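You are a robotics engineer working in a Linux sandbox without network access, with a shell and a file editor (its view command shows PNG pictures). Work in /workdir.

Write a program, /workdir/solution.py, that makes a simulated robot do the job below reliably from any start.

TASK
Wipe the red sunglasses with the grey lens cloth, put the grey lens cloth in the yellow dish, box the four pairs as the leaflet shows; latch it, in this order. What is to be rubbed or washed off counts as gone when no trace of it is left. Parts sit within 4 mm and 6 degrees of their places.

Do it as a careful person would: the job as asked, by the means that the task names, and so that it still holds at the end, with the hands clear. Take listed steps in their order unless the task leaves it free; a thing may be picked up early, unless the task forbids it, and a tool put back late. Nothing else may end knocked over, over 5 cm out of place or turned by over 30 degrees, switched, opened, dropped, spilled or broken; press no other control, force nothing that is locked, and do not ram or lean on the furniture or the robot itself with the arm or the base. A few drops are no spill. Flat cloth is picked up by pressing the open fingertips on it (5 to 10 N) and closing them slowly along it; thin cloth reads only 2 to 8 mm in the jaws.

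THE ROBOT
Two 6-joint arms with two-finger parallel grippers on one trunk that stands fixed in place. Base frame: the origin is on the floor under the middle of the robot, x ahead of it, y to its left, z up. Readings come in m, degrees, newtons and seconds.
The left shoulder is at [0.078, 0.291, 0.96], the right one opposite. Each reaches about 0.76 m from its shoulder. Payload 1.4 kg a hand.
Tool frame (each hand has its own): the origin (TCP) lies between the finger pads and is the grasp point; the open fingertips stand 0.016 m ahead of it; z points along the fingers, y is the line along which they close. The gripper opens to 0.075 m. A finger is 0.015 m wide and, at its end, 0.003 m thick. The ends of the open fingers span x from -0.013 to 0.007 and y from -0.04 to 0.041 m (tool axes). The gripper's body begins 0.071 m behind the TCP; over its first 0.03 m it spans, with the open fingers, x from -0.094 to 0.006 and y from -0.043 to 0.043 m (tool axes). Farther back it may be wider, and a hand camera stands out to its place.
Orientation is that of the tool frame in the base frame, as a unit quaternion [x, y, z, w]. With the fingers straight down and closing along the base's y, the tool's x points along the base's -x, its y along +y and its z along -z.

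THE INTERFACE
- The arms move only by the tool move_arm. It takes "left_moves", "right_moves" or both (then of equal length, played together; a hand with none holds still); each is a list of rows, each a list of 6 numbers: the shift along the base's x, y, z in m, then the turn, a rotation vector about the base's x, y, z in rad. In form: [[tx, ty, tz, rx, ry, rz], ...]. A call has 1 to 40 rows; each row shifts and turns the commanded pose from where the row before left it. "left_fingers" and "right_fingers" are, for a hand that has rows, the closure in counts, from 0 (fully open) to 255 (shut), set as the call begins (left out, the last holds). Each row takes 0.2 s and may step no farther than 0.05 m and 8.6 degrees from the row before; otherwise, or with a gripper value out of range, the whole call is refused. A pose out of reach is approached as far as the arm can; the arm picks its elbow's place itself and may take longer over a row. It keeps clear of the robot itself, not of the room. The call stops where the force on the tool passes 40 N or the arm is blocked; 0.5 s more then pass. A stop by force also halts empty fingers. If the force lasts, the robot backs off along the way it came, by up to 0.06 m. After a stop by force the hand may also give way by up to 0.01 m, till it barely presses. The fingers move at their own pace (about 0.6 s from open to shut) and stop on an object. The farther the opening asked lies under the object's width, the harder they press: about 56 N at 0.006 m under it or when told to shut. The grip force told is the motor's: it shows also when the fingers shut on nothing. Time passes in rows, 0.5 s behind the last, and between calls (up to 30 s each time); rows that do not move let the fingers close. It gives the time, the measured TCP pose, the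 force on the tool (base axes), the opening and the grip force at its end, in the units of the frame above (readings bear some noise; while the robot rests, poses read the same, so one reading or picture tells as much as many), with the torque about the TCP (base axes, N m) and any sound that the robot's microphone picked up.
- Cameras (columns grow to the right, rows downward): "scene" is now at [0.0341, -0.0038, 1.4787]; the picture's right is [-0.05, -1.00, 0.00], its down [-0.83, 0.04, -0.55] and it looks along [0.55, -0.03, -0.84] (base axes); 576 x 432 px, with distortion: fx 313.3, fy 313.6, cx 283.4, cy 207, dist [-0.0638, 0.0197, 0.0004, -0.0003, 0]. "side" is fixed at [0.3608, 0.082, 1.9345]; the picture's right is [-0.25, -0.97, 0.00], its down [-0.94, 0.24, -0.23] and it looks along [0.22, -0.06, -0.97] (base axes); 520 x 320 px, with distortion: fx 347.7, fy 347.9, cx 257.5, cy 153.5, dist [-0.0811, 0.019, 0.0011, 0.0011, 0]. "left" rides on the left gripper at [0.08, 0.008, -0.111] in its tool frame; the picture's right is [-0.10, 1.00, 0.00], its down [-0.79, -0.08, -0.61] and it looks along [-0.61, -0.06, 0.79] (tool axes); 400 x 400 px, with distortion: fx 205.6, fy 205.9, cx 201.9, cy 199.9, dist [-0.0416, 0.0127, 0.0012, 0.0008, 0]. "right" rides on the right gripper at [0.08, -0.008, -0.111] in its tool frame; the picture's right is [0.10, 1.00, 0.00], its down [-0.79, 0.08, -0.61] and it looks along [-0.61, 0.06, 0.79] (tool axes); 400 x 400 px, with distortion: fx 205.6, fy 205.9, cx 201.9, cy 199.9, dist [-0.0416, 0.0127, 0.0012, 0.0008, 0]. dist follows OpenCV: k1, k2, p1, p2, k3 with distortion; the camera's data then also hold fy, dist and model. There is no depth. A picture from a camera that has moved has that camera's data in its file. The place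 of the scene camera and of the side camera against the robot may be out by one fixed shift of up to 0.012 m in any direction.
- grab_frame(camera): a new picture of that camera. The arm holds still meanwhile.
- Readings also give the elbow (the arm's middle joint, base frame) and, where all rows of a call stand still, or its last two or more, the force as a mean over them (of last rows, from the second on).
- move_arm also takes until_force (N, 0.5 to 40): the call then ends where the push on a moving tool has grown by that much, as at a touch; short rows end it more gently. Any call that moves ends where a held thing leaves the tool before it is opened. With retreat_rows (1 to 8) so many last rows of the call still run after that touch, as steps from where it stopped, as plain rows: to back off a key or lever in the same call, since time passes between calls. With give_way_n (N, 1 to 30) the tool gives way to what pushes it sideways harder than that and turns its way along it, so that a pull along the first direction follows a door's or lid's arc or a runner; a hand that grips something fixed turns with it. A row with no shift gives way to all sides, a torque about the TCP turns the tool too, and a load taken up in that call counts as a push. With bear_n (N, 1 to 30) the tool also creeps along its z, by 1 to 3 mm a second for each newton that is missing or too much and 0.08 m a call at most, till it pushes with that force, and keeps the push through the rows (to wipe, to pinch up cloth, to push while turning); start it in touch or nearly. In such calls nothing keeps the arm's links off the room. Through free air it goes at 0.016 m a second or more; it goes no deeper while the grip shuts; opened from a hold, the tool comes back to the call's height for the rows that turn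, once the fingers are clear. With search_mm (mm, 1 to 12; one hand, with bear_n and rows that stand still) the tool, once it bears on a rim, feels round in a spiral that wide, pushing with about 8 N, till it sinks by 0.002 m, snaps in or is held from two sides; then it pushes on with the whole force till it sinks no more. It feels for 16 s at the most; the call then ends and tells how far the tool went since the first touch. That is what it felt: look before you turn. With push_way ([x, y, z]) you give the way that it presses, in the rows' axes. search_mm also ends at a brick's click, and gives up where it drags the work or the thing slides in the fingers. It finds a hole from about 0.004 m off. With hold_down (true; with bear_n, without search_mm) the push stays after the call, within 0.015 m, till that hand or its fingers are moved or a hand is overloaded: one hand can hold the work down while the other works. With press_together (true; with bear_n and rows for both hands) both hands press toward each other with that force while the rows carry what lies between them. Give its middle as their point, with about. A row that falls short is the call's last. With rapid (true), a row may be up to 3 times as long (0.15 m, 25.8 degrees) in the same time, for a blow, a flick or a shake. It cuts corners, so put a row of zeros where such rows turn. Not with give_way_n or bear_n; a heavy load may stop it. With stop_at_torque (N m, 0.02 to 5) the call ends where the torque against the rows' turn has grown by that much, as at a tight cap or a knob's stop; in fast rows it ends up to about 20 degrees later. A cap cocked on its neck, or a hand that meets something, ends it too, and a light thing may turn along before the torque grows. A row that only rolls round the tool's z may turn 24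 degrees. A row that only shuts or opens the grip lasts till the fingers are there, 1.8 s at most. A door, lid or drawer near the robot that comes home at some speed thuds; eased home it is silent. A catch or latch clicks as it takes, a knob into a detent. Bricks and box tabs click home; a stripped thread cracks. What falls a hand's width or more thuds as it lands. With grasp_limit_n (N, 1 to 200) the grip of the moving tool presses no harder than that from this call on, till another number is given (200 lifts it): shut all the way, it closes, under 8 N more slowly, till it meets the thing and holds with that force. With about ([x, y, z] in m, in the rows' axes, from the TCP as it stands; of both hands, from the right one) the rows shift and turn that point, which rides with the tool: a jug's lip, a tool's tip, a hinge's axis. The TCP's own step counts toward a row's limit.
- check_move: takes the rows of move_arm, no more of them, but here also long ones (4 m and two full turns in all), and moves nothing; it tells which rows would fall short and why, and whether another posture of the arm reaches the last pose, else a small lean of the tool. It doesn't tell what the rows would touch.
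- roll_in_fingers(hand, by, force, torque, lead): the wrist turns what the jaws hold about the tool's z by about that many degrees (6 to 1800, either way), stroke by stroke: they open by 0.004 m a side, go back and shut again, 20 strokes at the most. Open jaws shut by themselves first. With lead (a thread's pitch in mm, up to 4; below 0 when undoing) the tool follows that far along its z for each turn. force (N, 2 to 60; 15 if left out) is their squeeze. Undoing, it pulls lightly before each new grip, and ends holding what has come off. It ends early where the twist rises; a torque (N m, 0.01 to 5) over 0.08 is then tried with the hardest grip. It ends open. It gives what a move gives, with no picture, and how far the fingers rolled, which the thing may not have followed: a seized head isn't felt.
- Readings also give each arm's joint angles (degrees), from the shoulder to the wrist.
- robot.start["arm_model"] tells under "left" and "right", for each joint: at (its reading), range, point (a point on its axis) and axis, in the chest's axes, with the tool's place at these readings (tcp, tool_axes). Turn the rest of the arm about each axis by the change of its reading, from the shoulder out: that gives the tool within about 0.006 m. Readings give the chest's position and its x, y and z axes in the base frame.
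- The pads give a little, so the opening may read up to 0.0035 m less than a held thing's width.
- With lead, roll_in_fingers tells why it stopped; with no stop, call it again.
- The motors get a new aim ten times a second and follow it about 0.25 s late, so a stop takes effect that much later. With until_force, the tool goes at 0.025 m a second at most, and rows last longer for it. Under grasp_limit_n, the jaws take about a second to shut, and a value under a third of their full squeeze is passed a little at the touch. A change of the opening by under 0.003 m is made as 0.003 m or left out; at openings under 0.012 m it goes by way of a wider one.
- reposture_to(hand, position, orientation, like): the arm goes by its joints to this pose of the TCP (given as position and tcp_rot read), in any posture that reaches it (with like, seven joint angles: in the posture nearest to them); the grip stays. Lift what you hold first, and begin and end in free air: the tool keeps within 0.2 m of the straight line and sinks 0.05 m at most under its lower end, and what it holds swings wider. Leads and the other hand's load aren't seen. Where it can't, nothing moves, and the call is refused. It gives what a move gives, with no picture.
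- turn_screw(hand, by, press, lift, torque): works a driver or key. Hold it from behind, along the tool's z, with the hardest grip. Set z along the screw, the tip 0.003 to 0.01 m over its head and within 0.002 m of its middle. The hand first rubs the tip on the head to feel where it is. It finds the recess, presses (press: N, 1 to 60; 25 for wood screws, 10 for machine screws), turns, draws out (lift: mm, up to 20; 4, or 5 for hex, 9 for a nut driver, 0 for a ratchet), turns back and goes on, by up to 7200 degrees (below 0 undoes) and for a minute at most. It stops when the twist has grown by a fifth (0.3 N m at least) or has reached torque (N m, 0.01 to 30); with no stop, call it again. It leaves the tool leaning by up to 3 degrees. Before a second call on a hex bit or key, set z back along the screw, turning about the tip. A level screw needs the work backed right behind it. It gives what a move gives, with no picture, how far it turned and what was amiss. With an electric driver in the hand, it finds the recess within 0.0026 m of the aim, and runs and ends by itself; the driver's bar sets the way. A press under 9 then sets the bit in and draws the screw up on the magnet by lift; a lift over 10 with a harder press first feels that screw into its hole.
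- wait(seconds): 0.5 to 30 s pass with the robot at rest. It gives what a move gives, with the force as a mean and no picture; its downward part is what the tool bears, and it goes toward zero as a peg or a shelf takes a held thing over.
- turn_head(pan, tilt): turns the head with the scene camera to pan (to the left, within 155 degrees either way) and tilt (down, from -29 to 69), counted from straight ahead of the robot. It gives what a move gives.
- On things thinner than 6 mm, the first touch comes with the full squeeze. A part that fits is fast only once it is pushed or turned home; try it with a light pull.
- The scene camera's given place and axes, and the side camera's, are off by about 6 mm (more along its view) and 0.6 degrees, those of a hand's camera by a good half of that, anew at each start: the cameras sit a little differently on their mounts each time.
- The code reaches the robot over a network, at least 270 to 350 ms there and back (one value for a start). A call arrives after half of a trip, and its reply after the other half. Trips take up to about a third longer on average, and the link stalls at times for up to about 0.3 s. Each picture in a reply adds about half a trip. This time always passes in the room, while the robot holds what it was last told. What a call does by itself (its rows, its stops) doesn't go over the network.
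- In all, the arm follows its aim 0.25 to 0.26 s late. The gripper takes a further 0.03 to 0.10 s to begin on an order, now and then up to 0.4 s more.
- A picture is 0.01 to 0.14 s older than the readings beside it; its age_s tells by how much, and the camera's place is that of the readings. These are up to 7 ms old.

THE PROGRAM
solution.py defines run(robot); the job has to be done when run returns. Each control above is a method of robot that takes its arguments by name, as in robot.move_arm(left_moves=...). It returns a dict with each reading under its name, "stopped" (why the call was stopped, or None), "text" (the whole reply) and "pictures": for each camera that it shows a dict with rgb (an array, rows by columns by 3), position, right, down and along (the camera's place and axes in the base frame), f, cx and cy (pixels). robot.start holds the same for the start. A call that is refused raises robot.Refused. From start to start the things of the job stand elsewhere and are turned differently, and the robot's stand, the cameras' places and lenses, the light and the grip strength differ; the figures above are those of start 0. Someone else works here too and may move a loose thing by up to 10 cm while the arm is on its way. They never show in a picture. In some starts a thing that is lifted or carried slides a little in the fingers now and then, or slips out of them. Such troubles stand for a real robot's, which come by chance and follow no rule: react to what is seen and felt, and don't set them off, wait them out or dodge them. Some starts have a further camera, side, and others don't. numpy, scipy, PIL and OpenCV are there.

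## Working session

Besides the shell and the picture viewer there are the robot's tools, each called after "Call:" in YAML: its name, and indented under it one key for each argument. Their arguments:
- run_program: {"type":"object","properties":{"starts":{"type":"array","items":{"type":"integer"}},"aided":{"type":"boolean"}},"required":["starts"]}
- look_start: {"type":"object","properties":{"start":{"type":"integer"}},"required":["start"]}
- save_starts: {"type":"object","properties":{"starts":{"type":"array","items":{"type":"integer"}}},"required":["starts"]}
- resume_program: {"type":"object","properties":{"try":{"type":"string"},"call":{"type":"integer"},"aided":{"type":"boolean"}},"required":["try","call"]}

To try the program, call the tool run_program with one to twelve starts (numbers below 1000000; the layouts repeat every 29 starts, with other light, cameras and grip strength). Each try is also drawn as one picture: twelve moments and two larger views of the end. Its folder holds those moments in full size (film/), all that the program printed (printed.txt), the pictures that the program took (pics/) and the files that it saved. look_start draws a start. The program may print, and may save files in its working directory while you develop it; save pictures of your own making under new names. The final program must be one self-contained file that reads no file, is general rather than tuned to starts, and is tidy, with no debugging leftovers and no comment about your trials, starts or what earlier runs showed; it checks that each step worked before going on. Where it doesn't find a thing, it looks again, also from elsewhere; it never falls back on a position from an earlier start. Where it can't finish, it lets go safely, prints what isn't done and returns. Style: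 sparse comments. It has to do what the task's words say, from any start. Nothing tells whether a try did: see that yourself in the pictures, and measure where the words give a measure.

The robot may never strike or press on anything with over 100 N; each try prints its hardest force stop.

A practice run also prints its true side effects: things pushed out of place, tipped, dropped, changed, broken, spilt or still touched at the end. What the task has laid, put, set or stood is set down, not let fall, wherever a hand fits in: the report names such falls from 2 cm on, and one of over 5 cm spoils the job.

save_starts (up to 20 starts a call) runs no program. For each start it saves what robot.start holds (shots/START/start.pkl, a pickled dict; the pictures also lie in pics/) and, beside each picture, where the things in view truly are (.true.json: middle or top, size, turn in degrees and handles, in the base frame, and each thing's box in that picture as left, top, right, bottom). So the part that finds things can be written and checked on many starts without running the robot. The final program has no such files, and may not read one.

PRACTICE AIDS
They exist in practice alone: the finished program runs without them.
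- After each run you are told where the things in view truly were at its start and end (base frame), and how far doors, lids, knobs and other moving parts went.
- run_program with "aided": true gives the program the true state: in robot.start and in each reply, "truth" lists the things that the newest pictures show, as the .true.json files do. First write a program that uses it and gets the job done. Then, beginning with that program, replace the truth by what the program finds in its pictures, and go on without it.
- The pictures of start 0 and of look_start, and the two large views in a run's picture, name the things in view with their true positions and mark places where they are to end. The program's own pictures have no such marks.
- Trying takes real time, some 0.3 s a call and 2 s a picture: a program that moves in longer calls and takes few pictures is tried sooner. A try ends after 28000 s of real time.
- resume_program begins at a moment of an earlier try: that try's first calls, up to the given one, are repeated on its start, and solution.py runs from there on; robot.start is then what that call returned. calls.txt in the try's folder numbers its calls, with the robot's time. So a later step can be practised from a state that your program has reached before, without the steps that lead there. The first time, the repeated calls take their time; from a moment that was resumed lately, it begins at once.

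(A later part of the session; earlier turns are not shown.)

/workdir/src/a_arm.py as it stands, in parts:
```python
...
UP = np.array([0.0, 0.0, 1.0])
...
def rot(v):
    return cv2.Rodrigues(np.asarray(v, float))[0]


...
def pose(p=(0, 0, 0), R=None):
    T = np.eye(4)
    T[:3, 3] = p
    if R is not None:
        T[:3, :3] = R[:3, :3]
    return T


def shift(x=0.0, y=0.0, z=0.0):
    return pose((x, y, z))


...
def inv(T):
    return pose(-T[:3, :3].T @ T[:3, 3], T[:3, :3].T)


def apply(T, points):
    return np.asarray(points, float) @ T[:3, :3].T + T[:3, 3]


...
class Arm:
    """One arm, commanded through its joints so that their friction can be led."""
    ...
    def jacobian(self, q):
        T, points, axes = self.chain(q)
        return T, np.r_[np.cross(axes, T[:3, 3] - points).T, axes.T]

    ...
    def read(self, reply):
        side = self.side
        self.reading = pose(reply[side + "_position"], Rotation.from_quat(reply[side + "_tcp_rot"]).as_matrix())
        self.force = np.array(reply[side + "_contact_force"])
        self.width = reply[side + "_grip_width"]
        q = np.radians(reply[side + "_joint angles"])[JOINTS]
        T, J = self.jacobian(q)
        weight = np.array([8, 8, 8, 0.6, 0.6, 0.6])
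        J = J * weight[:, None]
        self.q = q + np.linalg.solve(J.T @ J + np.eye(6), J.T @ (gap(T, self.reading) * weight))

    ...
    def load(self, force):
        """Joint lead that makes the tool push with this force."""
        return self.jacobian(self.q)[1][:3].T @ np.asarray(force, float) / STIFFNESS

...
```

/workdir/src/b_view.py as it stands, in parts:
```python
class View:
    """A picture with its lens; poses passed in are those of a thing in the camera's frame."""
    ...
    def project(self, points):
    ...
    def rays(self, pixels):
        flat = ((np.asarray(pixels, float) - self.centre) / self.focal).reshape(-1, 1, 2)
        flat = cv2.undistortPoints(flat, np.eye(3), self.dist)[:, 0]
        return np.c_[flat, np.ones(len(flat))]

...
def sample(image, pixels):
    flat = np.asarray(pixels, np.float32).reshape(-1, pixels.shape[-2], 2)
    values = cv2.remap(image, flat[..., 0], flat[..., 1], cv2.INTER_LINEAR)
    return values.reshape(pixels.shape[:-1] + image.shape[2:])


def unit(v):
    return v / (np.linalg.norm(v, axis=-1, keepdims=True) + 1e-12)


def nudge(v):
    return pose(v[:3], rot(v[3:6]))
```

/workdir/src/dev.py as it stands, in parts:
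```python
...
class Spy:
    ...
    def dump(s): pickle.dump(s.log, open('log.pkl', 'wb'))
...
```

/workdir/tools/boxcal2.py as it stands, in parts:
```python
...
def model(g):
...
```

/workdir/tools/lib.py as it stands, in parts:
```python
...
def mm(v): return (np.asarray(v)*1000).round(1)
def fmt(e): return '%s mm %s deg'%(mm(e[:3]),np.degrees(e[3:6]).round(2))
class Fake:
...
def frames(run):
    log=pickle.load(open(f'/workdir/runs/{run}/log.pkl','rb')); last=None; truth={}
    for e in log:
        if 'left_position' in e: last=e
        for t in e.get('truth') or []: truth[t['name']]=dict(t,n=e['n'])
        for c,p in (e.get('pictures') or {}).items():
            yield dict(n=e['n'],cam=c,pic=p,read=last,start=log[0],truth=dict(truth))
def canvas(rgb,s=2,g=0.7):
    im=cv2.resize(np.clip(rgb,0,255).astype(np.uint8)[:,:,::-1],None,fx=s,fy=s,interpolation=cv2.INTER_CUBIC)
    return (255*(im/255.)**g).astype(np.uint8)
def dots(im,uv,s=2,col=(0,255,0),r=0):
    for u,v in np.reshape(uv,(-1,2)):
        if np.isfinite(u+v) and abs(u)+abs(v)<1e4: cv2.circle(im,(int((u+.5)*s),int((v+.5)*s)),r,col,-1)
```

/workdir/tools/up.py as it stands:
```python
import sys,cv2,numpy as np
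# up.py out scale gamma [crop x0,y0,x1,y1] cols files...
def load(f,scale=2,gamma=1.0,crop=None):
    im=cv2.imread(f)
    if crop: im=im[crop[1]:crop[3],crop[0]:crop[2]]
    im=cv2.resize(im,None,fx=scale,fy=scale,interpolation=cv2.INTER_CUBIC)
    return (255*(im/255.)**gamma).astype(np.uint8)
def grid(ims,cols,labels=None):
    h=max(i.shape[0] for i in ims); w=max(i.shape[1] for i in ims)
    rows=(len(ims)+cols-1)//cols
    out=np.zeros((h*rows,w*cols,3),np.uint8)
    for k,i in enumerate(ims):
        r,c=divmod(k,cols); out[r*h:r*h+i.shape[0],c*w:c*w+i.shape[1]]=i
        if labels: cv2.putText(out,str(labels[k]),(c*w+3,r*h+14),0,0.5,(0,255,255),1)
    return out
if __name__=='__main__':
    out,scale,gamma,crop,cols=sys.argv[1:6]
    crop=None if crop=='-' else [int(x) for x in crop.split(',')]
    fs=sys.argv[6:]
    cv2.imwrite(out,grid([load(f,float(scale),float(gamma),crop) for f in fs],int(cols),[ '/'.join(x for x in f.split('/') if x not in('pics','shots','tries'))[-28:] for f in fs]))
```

View /workdir/v/a.png

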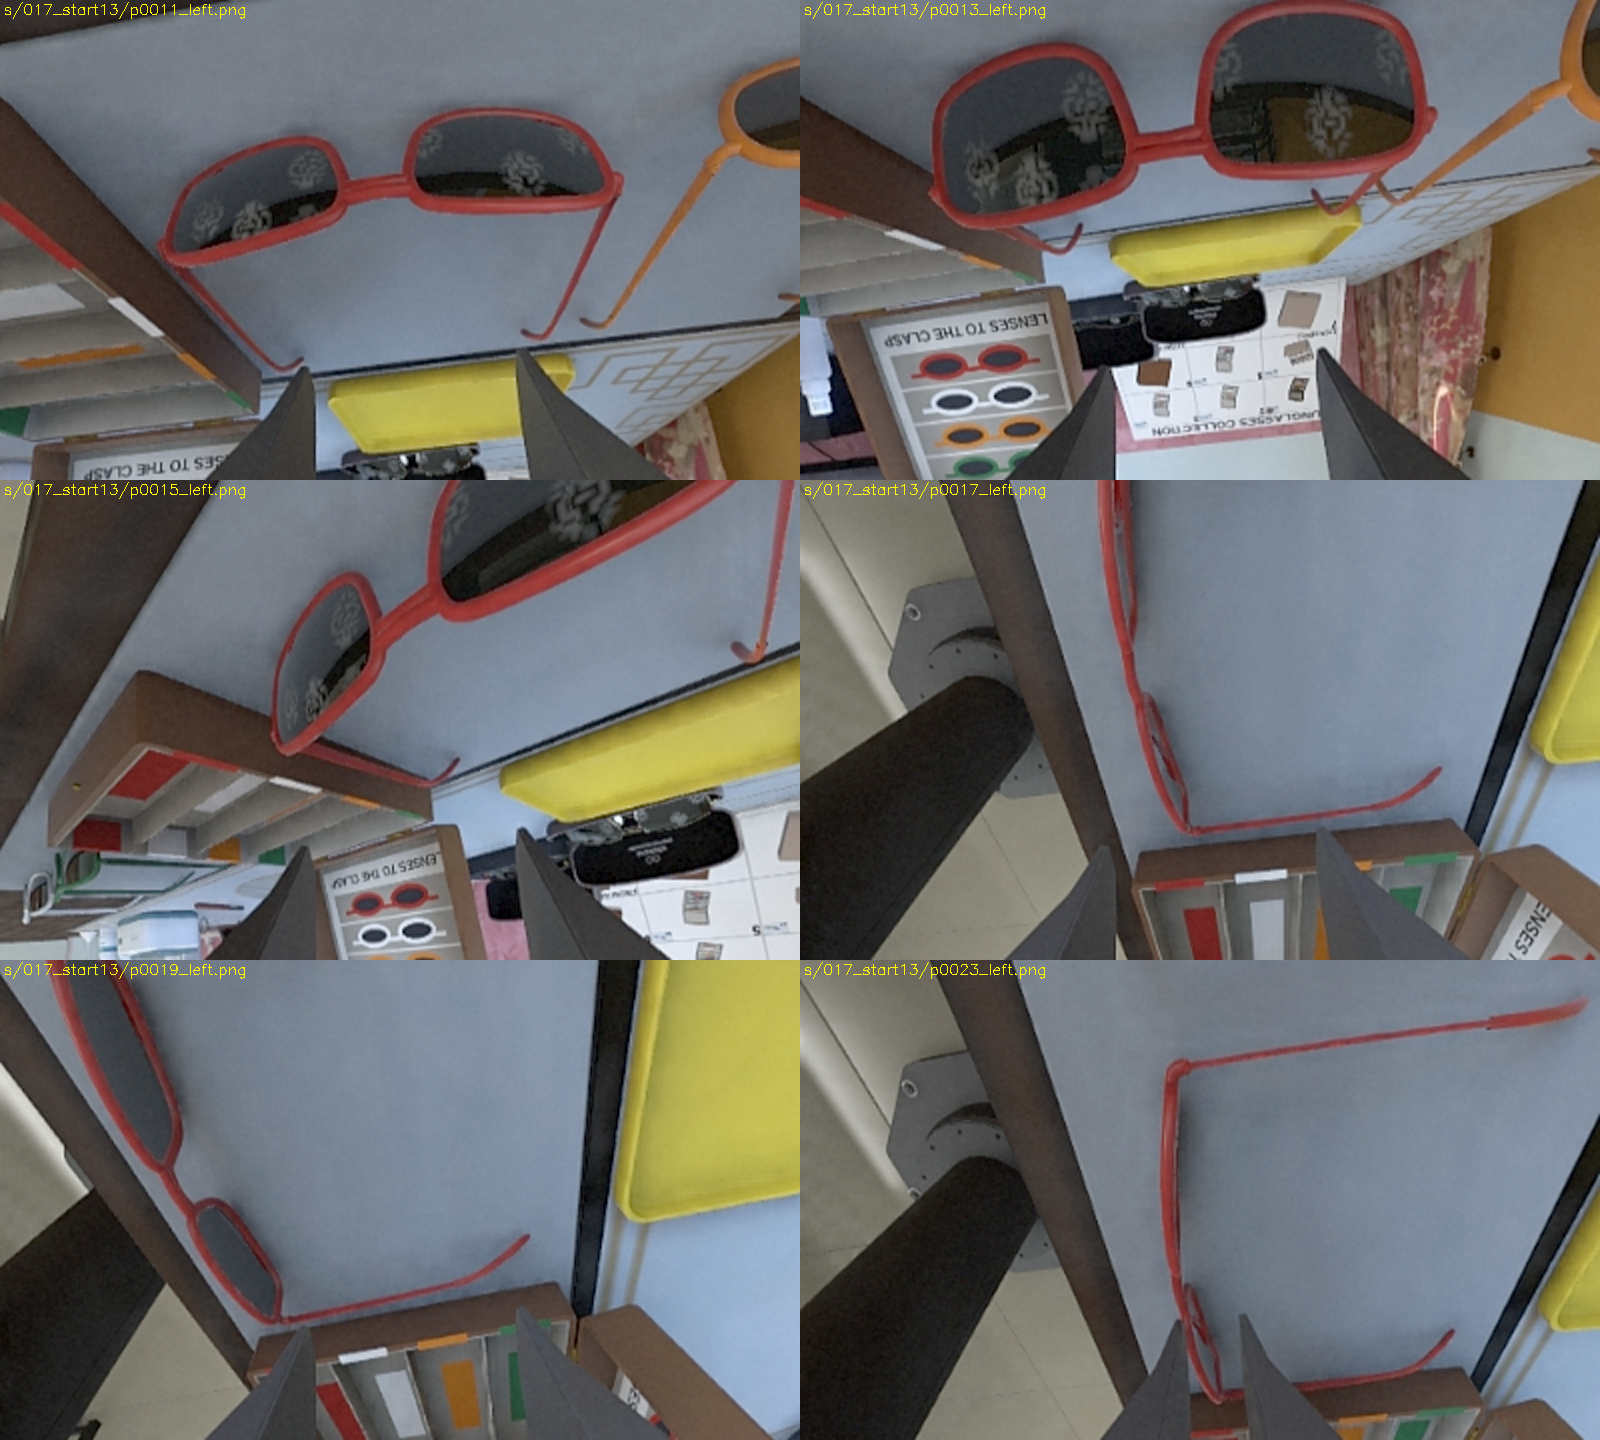

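```bash
cd /workdir && cat >> src/b_view.py <<'E'


def flat(v):
    return shift(*v[:3]) @ pose(R=rot(UP * v[3]))


def strip(a, b, inward, tone, count):
    """Rows of point, direction, inward direction and colour weights along a straight edge."""
    a, b = np.array(a, float), np.array(b, float)
    s = (np.arange(count)[:, None] + 0.8) / (count + 0.6)
    return np.c_[a + s * (b - a), np.tile(np.r_[unit(b - a), inward, tone], (count, 1))]


def moved(T, edges):
    return np.c_[apply(T, edges[:, :3]), edges[:, 3:6] @ T[:3, :3].T, edges[:, 6:9] @ T[:3, :3].T, edges[:, 9:]]


def in_sight(points, eye, blocks):
    way = eye - points
    t = (blocks.reshape(1, -1, 2, 3) - (points + 0.0005 * unit(way))[:, None, None]) / (way[:, None, None] + 1e-12)
    enter, leave = t.min(2).max(-1), t.max(2).min(-1)
    return ~((enter < leave) & (leave > 0) & (enter < 1)).any(1)


def find_edges(view, edges, reach, masked=True):
    """Searches across each edge for the step up into its colour."""
    at = view.project(edges[:, :3])
    along = unit(view.project(edges[:, :3] + 0.001 * edges[:, 3:6]) - at)
    normal = np.c_[-along[:, 1], along[:, 0]]
    normal *= np.sign(((view.project(edges[:, :3] + 0.001 * edges[:, 6:9]) - at) * normal).sum(1))[:, None]
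    offsets = np.arange(-reach - 1.5, reach + 1.6, 0.5)
    pixels = at[:, None] + offsets[:, None] * normal[:, None]
    level = (sample(view.rgb, pixels) * edges[:, None, 9:12]).sum(-1)
    free = sample(view.free if masked else np.ones_like(view.free), pixels) > 0.99
    step, offsets = (level[:, 4:] - level[:, :-4]) * (free[:, 4:] & free[:, :-4]), offsets[2:-2]
    peaks = step[:, 1:-1] * ((step[:, 1:-1] >= step[:, :-2]) & (step[:, 1:-1] >= step[:, 2:]))
    k = 1 + (peaks * (1 - 0.4 * (offsets[1:-1] / reach) ** 2)).argmax(1)
    a, b, c = (step[np.arange(len(k)), k + i] for i in (-1, 0, 1))
    offset = offsets[k] + 0.25 * (a - c) / np.minimum(a - 2 * b + c, -1e-6)
    shown = free[:, free.shape[1] // 2] & (edges[:, 2] > 0.02)
    found = shown & (b > 5) & (b >= np.maximum(a, c)) & (np.minimum(a, c) > 0)
    return shown, found, at + offset[:, None] * normal, normal


class Fit:
    """Robust fit of the numbers that place a model's edges, under a Gaussian prior."""

    def __init__(self, view, model, mean, cov, reaches, start=None, visible=None, masked=True):
        x, info = np.array(mean if start is None else start, float), np.linalg.inv(cov)
        for reach in reaches:
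            edges = model(x)
            shown, found, target, normal = find_edges(view, edges, reach, masked)
            if visible:
                shown &= visible(x)
            found &= shown

            def misfit(x):
                return ((view.project(model(x)[found, :3]) - target[found]) * normal[found]).sum(1)

            r = misfit(x)
            J = np.array([(misfit(x + 1e-5 * e) - r) / 1e-5 for e in np.eye(len(x))]).T
            step = np.zeros(len(x))
            for scale in np.geomspace(reach / 2, reach / 4, 6):
                weighted = J.T / (1 + ((r + J @ step) / scale) ** 2) ** 2
                step = -np.linalg.solve(weighted @ J + info, weighted @ r + info @ (x - mean))
            x = x + step
        self.x, self.cov, self.shown = x, np.linalg.inv(weighted @ J + info), shown
        self.good = found.copy()
        self.good[found] = np.abs(r + J @ step) < 1
        self.count, self.share = self.good.sum(), self.good.sum() / max(shown.sum(), 1)
E
python3 tools/up.py v/a.png 5 0.6 60,160,390,300 1 runs/017_start13/p00{17,40}_left.png
```

```text
(no output)
```

View /workdir/v/a.png

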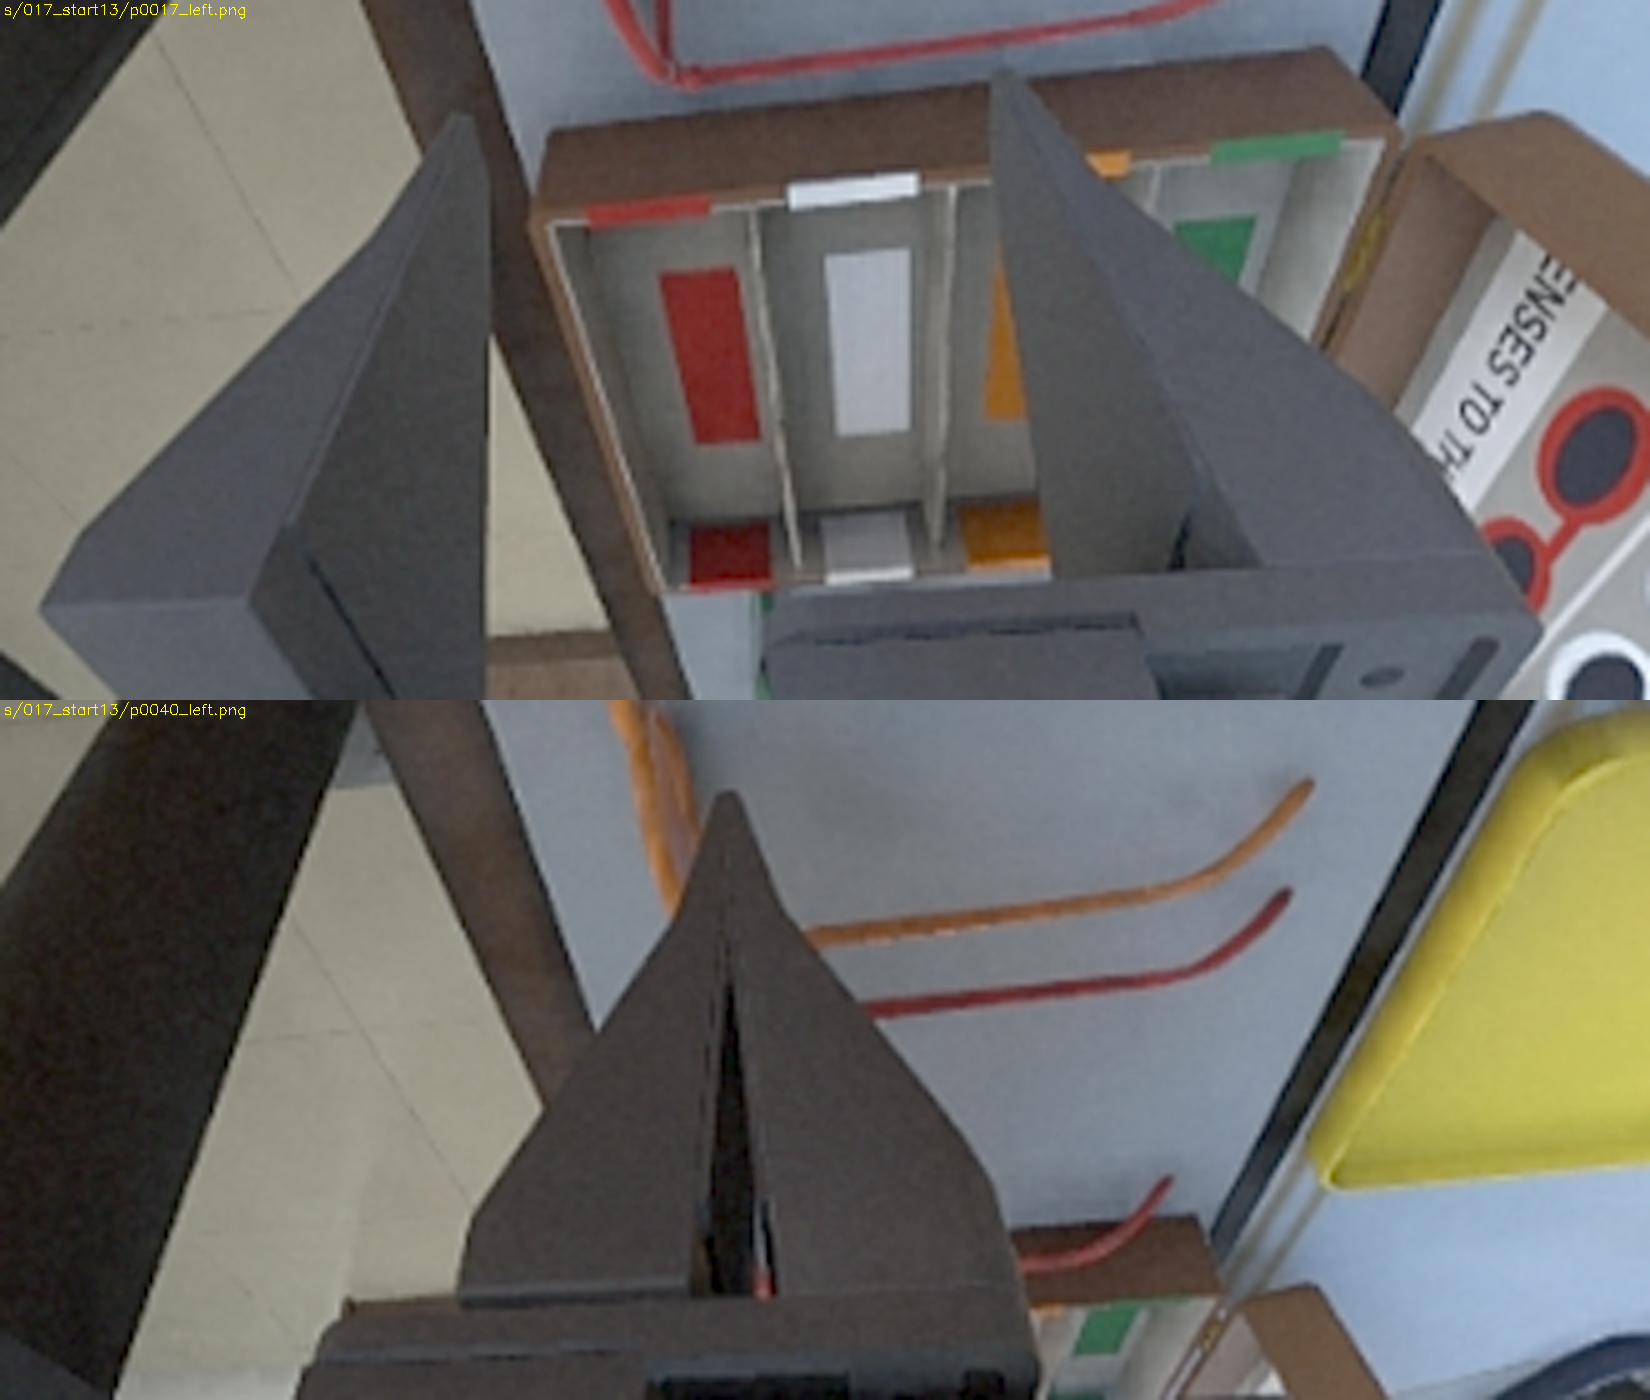

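```bash
cd /workdir && cat > tools/fingercal.py <<'E'
from lib import *
DARK=[-.25,-.35,-.4]
def edges(g,w):
    o=g[:15].reshape(5,3); i=g[15:].reshape(-1,2); i=np.c_[i[:,0],0*i[:,0],i[:,1]]
    E=[]
    for s in(-1,1):
        f=lambda p:(p+[0,w/2,0])*[1,s,1]
        for a,b,n in zip(o[:-1],o[1:],(10,8,8,4)): E.append(strip(f(a),f(b),[0,-s,0],DARK,n))
        E.append(strip(f(o[0]*[1,.35,1]),f(o[0]*[1,.65,1]),[0,0,-1],DARK,3))
        if w>.05:
            for a,b,n in zip(i[:-1],i[1:],(4,10,8)): E.append(strip(f(a),f(b),[0,s,0],DARK,n))
    return np.concatenate(E)
def item(pic,read,side,key):
    v=View(pic); R=pose(read[side+'_position'],Rotation.from_quat(read[side+'_tcp_rot']).as_matrix())
    return dict(v=v,M=inv(R)@v.pose,w=read[side+'_grip_width'],key=key)
D=[item(f['pic'],f['read'],f['cam'],(13,f['cam']))|dict(n=f['n']) for f in frames('017_start13') if f['cam'] in('left','right') and f['n'] in(17,40,23,9,5,62,79,56,92,95,48)]
a,b=[d for d in D if d['n'] in(17,40)]
def tri(po,pc,s):
    M=a['M']; r=a['v'].rays(np.array([po,pc])/5+[59.6,159.6])@M[:3,:3].T
    t=np.linalg.lstsq(np.c_[r[0],-r[1]],[0,s*.0375,0],rcond=None)[0]; return M[:3,3]+t[1]*r[1]
print(a['M'])
for p in(((457,115),(720,91),-1),((1005,70),(736,89),1),((375,240),(670,230),-1),((1105,185),(782,210),1),((85,530),(475,515),-1),((1445,475),(990,475),1),((42,608),(460,595),-1)): print(mm(tri(*p)))
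def pad(p,s):
    M=a['M']; r=a['v'].rays(np.array([p])/5+[59.6,159.6])[0]@M[:3,:3].T; return M[:3,3]+r*(s*.0375-M[1,3])/r[1]
for p in((470,118),(490,180),(490,350),(485,640)): print(mm(pad(p,-1)))
for p in((995,72),(990,135),(1020,380),(1052,580)): print(mm(pad(p,1)))
E
python3 tools/fingercal.py
```

```text
[[-0.0993 -0.787  -0.609   0.081 ]
 [ 0.9951 -0.0791 -0.0599  0.0082]
 [-0.001  -0.6119  0.7909 -0.1119]
 [ 0.      0.      0.      1.    ]]
[ 5.8  2.  10.7]
[ 5.   4.2 12.2]
[  1.5  -4.8 -13.7]
[  5.8   9.1 -17. ]
[  4.8 -20.8 -56.3]
[  7.6  24.6 -57.5]
[  5.3 -20.5 -64.5]
[ -1.7 -37.5  21.4]
[-14.4 -37.5  22.5]
[-30.8 -37.5   0.1]
[-53.  -37.5 -35.3]
[11.1 37.5  1.1]
[ 1.3 37.5  1.2]
[-19.7  37.5 -23. ]
[-31.8  37.5 -43.7]
```

```bash
cd /workdir && python3 - <<'E'
s=open('tools/fingercal.py').read()
s=s[:s.index('a,b=[d for')]
s+='''
for i in range(40):
    st=pickle.load(open(f'shots/{i}/start.pkl','rb'))
    for side in('left','right'): D.append(item(st['pictures'][side],st,side,(i,side))|dict(n=0))
G0=np.array([5,1.5,15, 5,7.5,-12, 5,16,-32, 5,21,-45, 5,23,-54, -2,15, -10,8, -30,-12, -50,-32])*.001
g=G0.copy(); cov=np.diag([.003]*3+[.005]*3)**2
def mod(d,E): return lambda x:moved(inv(d['M']@nudge(x)),E)
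for d in D:
    d['x']=np.zeros(6); E=edges(g,d['w']); best=-1e9; im=cv2.GaussianBlur(d['v'].rgb@np.array(DARK,np.float32),(0,0),1)
    o=np.arange(-.009,.0091,.001); X=np.stack(np.meshgrid(o,o,o[::2]),-1).reshape(-1,3); e=moved(inv(d['M']),E)
    sc=np.clip(sample(im,d['v'].project(e[:,:3]+.001*e[:,6:9]-X[:,None]))-sample(im,d['v'].project(e[:,:3]-.001*e[:,6:9]-X[:,None])),0,15).sum(1)
    d['x'][:3]=X[sc.argmax()]
for it in range(8):
    A=np.eye(len(g))/.003**2; b=A@(g-G0); rs=[]
    groups={}
    cache={}
    for d in D:
        w=round(d['w'],4)
        if w not in cache: cache[w]=[edges(g,w)]+[edges(g+1e-5*e,w) for e in np.eye(len(g))]
        E=cache[w][0]; f=Fit(d['v'],mod(d,E),np.zeros(6),cov,(4,3) if it<4 else (3,2),d['x'],masked=False); d['x']=f.x; d['f']=f
        sh,ok,m,n=find_edges(d['v'],mod(d,E)(f.x),4 if it<4 else 2)
        res=lambda x,E:((d['v'].project(mod(d,E)(x)[ok,:3])-m[ok])*n[ok]).sum(1)
        r=res(f.x,E); J=np.array([(res(f.x+1e-5*e,E)-r)/1e-5 for e in np.eye(6)]).T; K=np.array([(res(f.x,e)-r)/1e-5 for e in cache[w][1:]]).T
        w=(1/(1+(r/(1.5 if it<4 else .5))**2))/.5; rs+=list(abs(r))
        groups.setdefault(d['key'],[]).append(np.c_[r-J@f.x,J,K]*w[:,None])
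    for v in groups.values():
        v=np.concatenate(v+[np.c_[np.zeros(6),np.diag(np.diag(cov)**-.5),np.zeros((6,len(g)))]]); r,J,K=v[:,0],v[:,1:7],v[:,7:]
        K=K-J@np.linalg.lstsq(J,K,rcond=None)[0]; A+=K.T@K; b+=K.T@r
    g=g-np.linalg.solve(A,b); print(np.median(rs).round(2),mm(g))
X=np.array([d['x'] for d in D if d['n']==0 and d['f'].count>40]); print(len(X),fmt(X.mean(0)),fmt(X.std(0)))
for d in D:
    if d['key'][0]==13: print(d['n'],d['key'],d['w'],d['f'].count,fmt(d['x']),'tcp',mm((d['M']@inv(d['M']@nudge(d['x'])))[:3,3]))
ims=[]
for d in D[:16]:
    im=canvas(d['v'].rgb,1.3); dots(im,d['v'].project(mod(d,edges(g,d['w']))(d['x'])[:,:3]),1.3); ims.append(im[200:400])
cv2.imwrite('v/a.png',grid(ims[:15],3))
'''
open('tools/fingercal.py','w').write(s)
E
time python3 tools/fingercal.py
```

```text
0.49 [  7.7   1.8  11.3   7.8   6.5 -15.3   8.1  14.6 -35.5   7.7  20.7 -48.9   8.2  21.8 -54.3  -1.9  14.9 -12.6   6.6 -27.2 -14.8 -45.9 -36.2]
0.2 [  7.7   1.9  11.5   7.9   6.5 -15.3   8.4  14.1 -34.9   8.   20.8 -50.    8.8  21.3 -54.   -2.4  15.5 -13.3   5.2 -29.  -17.9 -42.9 -38.3]
0.15 [  7.7   1.9  11.5   7.9   6.5 -15.3   8.4  14.1 -34.9   8.1  20.9 -50.5   8.7  21.3 -53.4  -2.7  15.7 -15.1   3.1 -26.5 -14.8 -41.6 -37.8]
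0.14 [  7.6   2.   11.6   8.    6.5 -15.3   8.5  14.  -34.7   8.1  20.9 -50.5   8.7  21.3 -53.5  -2.8  15.8 -15.8   2.1 -27.1 -15.4 -41.4 -37.7]
0.13 [  7.4   2.1  11.9   7.9   6.5 -15.3   8.5  13.9 -34.6   8.1  20.9 -50.4   8.6  21.4 -53.5  -2.7  15.7 -15.9   1.9 -26.4 -14.7 -41.2 -37.7]
0.13 [  7.3   2.2  12.1   7.9   6.5 -15.3   8.6  14.  -35.1   8.2  20.7 -50.1   8.7  21.5 -53.7  -2.7  15.7 -15.9   1.9 -26.5 -15.  -41.2 -37.7]
0.13 [  7.2   2.2  12.3   7.8   6.6 -15.3   8.6  13.9 -35.    8.2  20.5 -49.6   8.8  21.5 -53.9  -2.7  15.7 -15.9   1.9 -26.5 -14.9 -41.1 -37.7]
0.13 [  7.1   2.2  12.4   7.9   6.6 -15.3   8.6  13.9 -35.1   8.2  20.4 -49.6   8.8  21.4 -53.9  -2.7  15.7 -15.9   1.9 -26.5 -14.9 -41.1 -37.7]
79 [0.7 0.  0.5] mm [0.01 0.05 0.04] deg [2.  2.1 3.8] mm [0.07 0.07 0.13] deg
5 (13, 'left') 0.075 87 [-2.9 -2.3 -1.2] mm [ 0.01 -0.13 -0.05] deg tcp [-2.8  3.  -0.5]
9 (13, 'left') 0.075 93 [-2.9 -2.  -1.6] mm [-0.   -0.07  0.07] deg tcp [-2.8  2.8  0. ]
17 (13, 'left') 0.075 74 [-2.7 -1.7 -1.4] mm [-0.04 -0.12 -0.04] deg tcp [-2.4  2.8  0.2]
23 (13, 'left') 0.0196 51 [-3.1 -1.8  0.9] mm [ 0.04 -0.08 -0.02] deg tcp [-1.3  3.2 -1.9]
40 (13, 'left') 0.0 59 [-2.5 -2.  -0.8] mm [ 0.09 -0.04  0.02] deg tcp [-2.5  2.3 -0.8]
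48 (13, 'right') 0.075 93 [ 1.7  2.  -1.6] mm [-0.03  0.01 -0.2 ] deg tcp [ 0.5 -1.8  2.5]
56 (13, 'right') 0.075 72 [ 1.8  1.9 -1.4] mm [-0.08 -0.04 -0.23] deg tcp [ 0.6 -1.8  2.4]
62 (13, 'right') 0.0203 51 [1.8 2.1 0.8] mm [ 0.03 -0.04 -0.09] deg tcp [ 1.9 -1.9  0.6]
79 (13, 'right') 0.0 57 [ 2.1  1.6 -0.2] mm [-0.05 -0.04 -0.09] deg tcp [ 1.1 -2.1  1.2]
92 (13, 'right') 0.0 37 [2.1 1.9 0.2] mm [-0.07  0.02 -0.03] deg tcp [ 1.5 -2.3  1.1]
95 (13, 'right') 0.0 39 [ 1.6  1.8 -0.3] mm [ 0.    0.01 -0.02] deg tcp [ 1.1 -1.8  1.3]
0 (13, 'left') 0.075 89 [-3.  -2.2 -1.5] mm [-0.01 -0.07  0.04] deg tcp [-2.9  2.9 -0.1]
0 (13, 'right') 0.075 75 [ 1.6  2.  -2.2] mm [-0.11 -0.02 -0.21] deg tcp [ 0.3 -1.6  3.1]
real	0m15.183s
user	0m13.713s
sys	0m2.575s
```

```bash
cd /workdir && cat > src/c_models.py <<'E'


TONES = {"red": (1, -1, 0), "white": (1, 0.3, -0.3), "orange": (0.8, 0.2, -1), "green": (-1, 1.3, -0.3),
         "brown": (0.9, 0, -1), "pale": (0, 0, 1), "dark": (-0.25, -0.35, -0.4)}
SLOTS = {"red": -0.069, "white": -0.023, "orange": 0.023, "green": 0.069}
BOX_X, BOX_Y, BOX_TOP, BOX_FLOOR, BOX_INSIDE = 0.0965, 0.088, 0.0308, 0.0056, 0.0822
BOARD_X, BOARD_Y, BOARD_THICK = 0.1034, 0.45, 0.005
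FINGER_BACK = np.array([[7.1, 2.2, 12.4], [7.9, 6.6, -15.3], [8.6, 13.9, -35.1], [8.2, 20.4, -49.6], [8.8, 21.4, -53.9]]) / 1000
FINGER_FIN = np.array([[-2.7, 0, 15.7], [-15.9, 0, 1.9], [-26.5, 0, -14.9], [-41.1, 0, -37.7]]) / 1000


def finger_edges(width):
    edges = []
    for s in (-1, 1):
        back, fin = ((line + [0, width / 2, 0]) * [1, s, 1] for line in (FINGER_BACK, FINGER_FIN))
        edges += [strip(a, b, [0, -s, 0], TONES["dark"], n) for a, b, n in zip(back, back[1:], (10, 8, 8, 4))]
        edges += [strip(a, b, [0, s, 0], TONES["dark"], n) for a, b, n in zip(fin, fin[1:], (4, 10, 8))]
        edges.append(strip(back[0] - [0, s * 0.0014, 0], back[0] - [0, s * 0.0008, 0], -UP, TONES["dark"], 3))
    return np.concatenate(edges)


def box_edges():
    X, Y, top, floor = BOX_X, BOX_Y, BOX_TOP, BOX_FLOOR
    brown, edges = TONES["brown"], []
    for s in (-1, 1):
        inside, outside = s * BOX_INSIDE, s * Y
        for colour, x in SLOTS.items():
            tone = TONES["pale" if colour == "white" else colour]
            edges += [strip([x + s * 0.016, -0.04, floor], [x + s * 0.016, 0.04, floor], [-s, 0, 0], tone, 10),
                      strip([x - 0.016, s * 0.04, floor], [x + 0.016, s * 0.04, floor], [0, -s, 0], tone, 5),
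                      strip([x - 0.014, outside, top], [x + 0.014, outside, top], [0, -s, 0], tone, 5),
                      strip([x - 0.014, inside, 0.0096], [x + 0.014, inside, 0.0096], UP, tone, 3)]
            for end in (x - 0.014, x + 0.014):
                inward = [np.sign(x - end), 0, 0]
                edges += [strip([end, outside, top], [end, inside, top], inward, tone, 2),
                          strip([end, inside, 0.03], [end, inside, 0.014], inward, tone, 3)]
        edges += [strip([s * 0.093, -0.08, top], [s * 0.093, 0.08, top], [s, 0, 0], brown, 12),
                  strip([-0.088, outside, 0.0005], [0.088, outside, 0.0005], UP, brown, 12)]
    edges.append(strip([-X, -0.08, 0.0007], [-X, 0.08, 0.0007], UP, brown, 16))
    return np.concatenate(edges)


def board_edges(eye):
    X, Y, pale = BOARD_X, BOARD_Y, TONES["pale"]
    low = -BOARD_THICK if eye[0] < -X else 0
    edges = [strip([-X, -Y, low], [-X, Y, low], [1, 0, 0], pale, 70)]
    for s in (-1, 1):
        edges += [strip([X, s * 0.1, 0], [X, s * Y, 0], [-1, 0, 0], pale, 25),
                  strip([-X, s * Y, 0], [X, s * Y, 0], [0, -s, 0], pale, 12)]
    return np.concatenate(edges)


BOX_EDGES = box_edges()
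BOX_WALLS = np.array([[x - 0.002, -BOX_Y, 0, x + 0.002, BOX_Y, 0.0305] for x in (-0.0945, 0.0945)]
                     + [[-BOX_X, y - 0.002, 0, BOX_X, y + 0.002, 0.0305] for y in (-0.086, 0.086)]
                     + [[x - 0.001, -BOX_Y, 0, x + 0.001, BOX_Y, 0.029] for x in (-0.046, 0, 0.046)]
                     + [[0.1, -BOX_Y, 0.02, 0.13, BOX_Y, 0.2]])
E
cat > src/d_scene.py <<'E'


def flaws(arm, q):
    """How each unknown error of the arm, of unit spread, moves the true tool off the read one."""
    T, J = arm.jacobian(q)
    columns = [J * [0.015, 0.015, 0.02, 0.035, 0.035, 0.035], J * 0.006 * np.sin(2 * q), J * 0.006 * np.cos(2 * q)]
    for frame, length, angle in ((pose(arm.points[0]), 0.006, 0.02), (T, 0.002, 0.008)):
        axes = frame[:3, :3]
        columns += [length * np.r_[axes, np.zeros((3, 3))], angle * np.r_[np.cross(axes.T, T[:3, 3] - frame[:3, 3]).T, axes]]
    return np.concatenate(columns, axis=1)


def displaced(T, error):
    return pose(T[:3, 3] + error[:3], rot(error[3:6]) @ T[:3, :3])


class Scene:
    """Kalman filter over the box, the board under it and the errors of both arms."""

    def __init__(self, arms):
        n = flaws(arms[0], arms[0].q).shape[1]
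        self.part = {arm.side: slice(7 + i * n, 7 + (i + 1) * n) for i, arm in enumerate(arms)}
        self.x, self.cov = np.zeros(7 + 2 * n), np.eye(7 + 2 * n)

    def assume(self, indices, values, spreads):
        self.x[indices] = values
        self.cov[indices, :] = self.cov[:, indices] = 0
        self.cov[indices, indices] = np.square(spreads)

    @property
    def box(self):
        return flat(self.x[:4])

    @property
    def board(self):
        return flat(self.x[[4, 5, 2, 6]])

    def error(self, arm, q):
        return flaws(arm, q) @ self.x[self.part[arm.side]]

    def tool(self, arm):
        return displaced(arm.reading, self.error(arm, arm.q))

    def update(self, arm, view):
        A = np.zeros((13, len(self.x)))
        A[:6, self.part[arm.side]] = flaws(arm, arm.q)
        A[6:, :7] = np.eye(7)
        mean = A @ self.x
        cov = A @ self.cov @ A.T + np.diag([0.0004] * 3 + [0.002] * 3 + [1e-5] * 7) ** 2
        board = board_edges(apply(inv(self.board), view.pose[:3, 3]))

        def camera(x):
            return displaced(arm.reading, x) @ arm.mount

        def world(x):
            return np.r_[moved(flat(x[6:10]), BOX_EDGES), moved(flat(x[[10, 11, 8, 12]]), board)]

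        def model(x):
            return moved(inv(camera(x)), world(x))

        def visible(x):
            T = inv(flat(x[6:10]))
            return in_sight(apply(T, world(x)[:, :3]), apply(T, camera(x)[:3, 3]), BOX_WALLS)

        start = likeliest(view, model, mean, cov, visible(mean))
        fit = Fit(view, model, mean, cov, (8, 5, 3, 2), start, visible)
        gain = self.cov @ A.T @ np.linalg.inv(cov)
        if fit.count >= 15 and fit.share > 0.35:
            self.x = self.x + gain @ (fit.x - mean)
            self.cov = self.cov - gain @ (cov - fit.cov) @ gain.T
            view.pose = camera(fit.x)
        else:
            view.pose = camera(mean)
        fit.edges, fit.surprise = model(fit.x), fit.x - mean
        return fit
E
cat >> src/b_view.py <<'E'


def likeliest(view, model, mean, cov, shown):
    """A start for a fit: draws from the prior, bred toward the most contrast along the edges."""
    edges = model(mean)
    shown = shown & (sample(view.free, view.project(edges[:, :3])) > 0.5) & (edges[:, 2] > 0.02)
    if not shown.any():
        return mean
    edges, root = edges[shown], np.linalg.cholesky(cov)
    at = view.project(edges[:, :3])
    inward = unit(view.project(edges[:, :3] + 0.001 * edges[:, 6:9]) - at)
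    J = np.array([(view.project(model(mean + 0.01 * e)[shown, :3]) - at) / 0.01 for e in root.T])
    random = np.random.default_rng(0)
    draws = np.r_[np.zeros((1, len(mean))), random.normal(size=(3000, len(mean)))]
    for blur in (4, 3, 2, 1.5):
        image = cv2.GaussianBlur(view.rgb, (0, 0), blur)
        pixels = at + np.tensordot(draws, J, 1)
        step = ((sample(image, pixels + blur * inward) - sample(image, pixels - blur * inward)) * edges[:, 9:]).sum(-1)
        score = (np.clip(step / 20, -0.3, 1) * sample(view.free, pixels)).sum(1) - 0.1 * (draws ** 2).sum(1)
        best = draws[np.argsort(-score)[:40]]
        a, b, c = best[random.integers(40, size=(3, 800))]
        draws = np.r_[best, a + 0.5 * (b - c)]
    return mean + root @ best[0]
E
cat >> src/d_scene.py <<'E'


def mask_gripper(view, mount, width):
    T = inv(mount)
    body = np.array([[x, y, z] for x in (-0.09, 0.01) for y in (-0.062, 0.062) for z in (-0.056, -0.09)])
    parts = [body] + [(np.r_[FINGER_BACK, FINGER_FIN] + [0, width / 2, 0]) * [1, s, 1] for s in (-1, 1)]
    for points in parts:
        hull = cv2.convexHull(np.round(view.project(apply(T, points))).astype(np.int32))
        cv2.fillConvexPoly(view.free, hull, 0)
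    view.free[int(view.project(apply(T, [0, 0, -0.085]))[1]):] = 0
    view.free = cv2.erode(view.free, np.ones((5, 5), np.uint8))


def fit_mount(view, arm):
    """The camera's true place on the gripper, from the outline of the open fingers."""
    given, edges = inv(arm.reading) @ view.pose, finger_edges(arm.width)
    mean, cov = np.zeros(6), np.diag([0.0025, 0.0025, 0.004, 0.004, 0.004, 0.004]) ** 2

    def model(x):
        return moved(inv(given @ nudge(x)), edges)

    fit = Fit(view, model, mean, cov, (4, 3, 2), likeliest(view, model, mean, cov, True))
    return given @ nudge(fit.x), fit.count
E
cat > tools/scenetest.py <<'E'
from lib import *
import time
def process(run,bx,by=0,show=True,two=False):
    F=[f for f in frames(run) if f['cam'] in('left','right')]
    arms={s:Arm(Fake(F[0]['start']),s) for s in('left','right')}; S=Scene(list(arms.values()))
    S.assume([0,1,2,3],[bx,by,.753,0],[1e-4]*4); S.assume([4,5,6],[bx,by,0],[1e-3]*3)
    for s,A in arms.items():
        c=[]
        for f in [f for f in F if f['cam']==s][:4]: A.read(f['read']); c.append(fit_mount(View(f['pic']),A))
        A.mount=max(c,key=lambda c:c[1])[0]
    for k in range(1+two):
      for f in F:
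        A=arms[f['cam']]; A.read(f['read']); v=View(f['pic']); mask_gripper(v,A.mount,A.width); t=time.time()
        fit=S.update(A,v); f['v']=v; f['fit']=fit
        if show and k==two: print(f['n'],f['cam'],fit.count,'%.2f'%fit.share,fmt(fit.surprise),'%.2fs'%(time.time()-t))
    return F,S,arms
if __name__=='__main__':
    F,S,arms=process(sys.argv[1],float(sys.argv[2]))
    for s in arms: print(S.x[S.part[s]].round(1))
E
python3 tools/scenetest.py 017_start13 .487
```

```text
0 right 257 0.92 [-2.   5.5 -1.4] mm [ 0.48 -2.15 -3.11] deg 0.19s
0 left 242 0.99 [ 0.2  2.5 -2. ] mm [ 1.5  -0.8  -1.79] deg 0.14s
5 left 247 0.85 [ 0.5  1.9 -0.6] mm [ 0.45  0.21 -0.08] deg 0.14s
7 left 185 0.83 [1.4 0.6 0.2] mm [0.4  0.23 0.15] deg 0.11s
9 left 150 0.92 [ 0.1 -3.4 -0.8] mm [-0.18  0.11 -0.28] deg 0.09s
11 left 102 0.90 [-0.8  1.2 -1. ] mm [0.29 0.07 0.11] deg 0.07s
13 left 56 0.67 [ 0.3 -0.4  0.9] mm [-0.01 -0.06 -0.08] deg 0.06s
15 left 172 0.73 [-0.3 -0.1  1.2] mm [-0.03 -0.27  0.05] deg 0.12s
17 left 114 0.75 [ 0.  -1.3  0. ] mm [-0.17  0.03 -0.11] deg 0.09s
19 left 103 0.71 [-0.3 -0.   0.1] mm [ 0.18  0.17 -0.02] deg 0.09s
21 left 85 0.87 [-0.1 -0.6 -0.3] mm [-0.    0.05 -0.32] deg 0.07s
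23 left 68 0.83 [0.4 0.2 0.2] mm [ 0.01 -0.08  0.12] deg 0.06s
26 left 47 0.92 [-0.2  0.5 -0.1] mm [-0.03  0.02  0.03] deg 0.05s
28 left 45 0.90 [-0.7  0.6 -0.3] mm [0.07 0.09 0.03] deg 0.05s
30 left 29 0.72 [-0.2  0.1 -0.2] mm [-0.    0.06  0.03] deg 0.05s
32 left 179 0.76 [-0.1  2.   0.6] mm [ 0.16 -0.18  0.5 ] deg 0.12s
34 left 41 1.00 [ 0.  0. -0.] mm [-0.02 -0.01  0.15] deg 0.04s
36 left 36 0.86 [-0.3  0.   0.2] mm [0.09 0.11 0.01] deg 0.04s
38 left 33 0.94 [ 0.2 -0.1 -0.2] mm [ 0.01  0.02 -0.03] deg 0.04s
40 left 41 0.95 [0.  0.4 0.4] mm [-0.02 -0.1   0.08] deg 0.04s
44 right 237 0.85 [-2.3 -1.1 -2.7] mm [-0.03  0.35  0.02] deg 0.14s
46 right 168 0.79 [ 0.7 -0.8 -0.5] mm [-0.2  -0.27 -0.45] deg 0.11s
48 right 130 0.92 [0.4 0.9 0.3] mm [ 0.25 -0.07  0.  ] deg 0.08s
50 right 94 0.93 [ 1.  -0.6 -0.3] mm [ 0.06 -0.28 -0.08] deg 0.07s
52 right 57 0.71 [-0.5 -0.3 -0.1] mm [ 0.03  0.06 -0.02] deg 0.07s
54 right 163 0.70 [-2.   0.   1.7] mm [ 0.09 -0.11  0.06] deg 0.12s
56 right 105 0.76 [ 0.2  1.8 -0.1] mm [0.32 0.02 0.11] deg 0.10s
58 right 100 0.74 [-0.6  0.3 -0.1] mm [-0.05  0.05  0.05] deg 0.08s
60 right 83 0.90 [ 0.3  0.2 -0.4] mm [0.05 0.06 0.1 ] deg 0.07s
62 right 52 0.79 [ 0.4 -0.1  0.1] mm [-0.04 -0.1  -0.07] deg 0.07s
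65 right 30 0.94 [ 0.  -0.5  0.1] mm [-0.11  0.01  0.02] deg 0.05s
67 right 30 0.86 [-0.3 -0.6 -0.3] mm [-0.12  0.11 -0.03] deg 0.05s
69 right 28 0.82 [-0.2 -0.2 -0.3] mm [ 0.02  0.08 -0.03] deg 0.04s
71 right 125 0.65 [-0.5 -1.3  0.4] mm [-0.16 -0.11 -0.18] deg 0.11s
73 right 38 1.00 [-0.  -0.  -0.3] mm [-0.    0.05 -0.09] deg 0.04s
75 right 31 0.94 [-0.1  0.  -0.1] mm [-0.04  0.02 -0.02] deg 0.04s
77 right 32 0.97 [ 0.4 -0.  -0.1] mm [-0.03  0.02  0.04] deg 0.04s
79 right 44 1.00 [ 0.  -0.3  0.3] mm [ 0.01 -0.07 -0.14] deg 0.05s
83 left 141 0.99 [-0.5 -1.1  0.7] mm [-0.24  0.06 -0.03] deg 0.08s
85 left 114 0.80 [-0.  -0.2 -0.1] mm [-0.02  0.09 -0.01] deg 0.08s
86 right 219 0.97 [0.6 0.5 0.4] mm [ 0.2  -0.2  -0.11] deg 0.10s
88 left 137 0.96 [-0.1 -0.3 -0. ] mm [0.01 0.05 0.04] deg 0.08s
89 right 184 0.79 [-0.2 -0.7 -0.4] mm [-0.16  0.06  0.1 ] deg 0.11s
91 left 127 0.89 [-0.  -0.2 -0. ] mm [-0.    0.04  0.02] deg 0.08s
92 right 160 0.78 [ 0.2 -0.3  0.1] mm [-0.05 -0.03  0.07] deg 0.09s
94 left 124 0.87 [-0.  -0.1 -0. ] mm [-0.    0.03  0.02] deg 0.08s
95 right 175 0.92 [-0.7  0.4 -0.3] mm [-0.09  0.12  0.25] deg 0.10s
[ 0.   0.3  0.8 -0.   0.8 -0.6  0.2  0.4  0.1  0.3  0.3 -0.3  1.3 -0.2  0.2  0.6  0.6 -0.3  0.7 -0.3 -0.6 -0.1 -1.  -0.1  0.3  0.  -0.2 -0.  -0.3  0.1]
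[-0.1  0.5  0.5 -1.   0.3  1.5  0.3  1.1 -0.   0.3 -0.3 -0.5  1.  -0.4  0.3  0.3  1.5 -0.2 -0.8 -0.3 -0.6  0.  -1.1 -0.1  0.3  0.2 -1.1  0.6  0.   0.3]
```

```bash
cd /workdir && cat > tools/gl0.py <<'E'
from scenetest import *
F,S,arms=process('017_start13',.487,show=False,two=True)
V={f['n']:f['v'] for f in F if 0<f['n']<80}
F2,_,_=process('012_start11',.437,show=False,two=True)
for f in F2:
    if f['n'] in(7,11,15,52,56,60): f['v'].pose=shift(.05)@f['v'].pose; V[100+f['n']]=f['v']
pickle.dump({n:v.__dict__ for n,v in V.items()},open('/tmp/views.pkl','wb'))
ims=[]
for n,cx,cy,k in((13,.426,.195,2.2),(30,.423,.365,1.8),(52,.426,-.195,2.2),(69,.426,-.37,2.2)):
    v=V[n]; Z,Y=np.meshgrid(np.arange(.055,-.005,-.00025),np.arange(.09,-.09,-.00025),indexing='ij')
    Pn=np.stack([cx-.007+k*Y**2,cy+Y,.753+Z],-1); im=canvas(sample(v.rgb,v.project(apply(inv(v.pose),Pn))),1,.6)
    im[20::40,::4]=255; im[::4,::40]=255; ims.append(im)
for n,cx,y in((19,.426,.1185),(36,.423,.3),(58,.426,-.1185),(75,.426,-.2935)):
    v=V[n]; Z,X=np.meshgrid(np.arange(.055,-.005,-.00025),np.arange(-.01,.17,.00025),indexing='ij')
    Pn=np.stack([cx+X,y+0*X,.753+Z],-1); im=canvas(sample(v.rgb,v.project(apply(inv(v.pose),Pn))),1,.6)
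    im[20::40,::4]=255; im[::4,::40]=255; ims.append(im)
cv2.imwrite('v/a.png',grid(ims,2))
E
python3 tools/gl0.py
```

```text
(no output)
```

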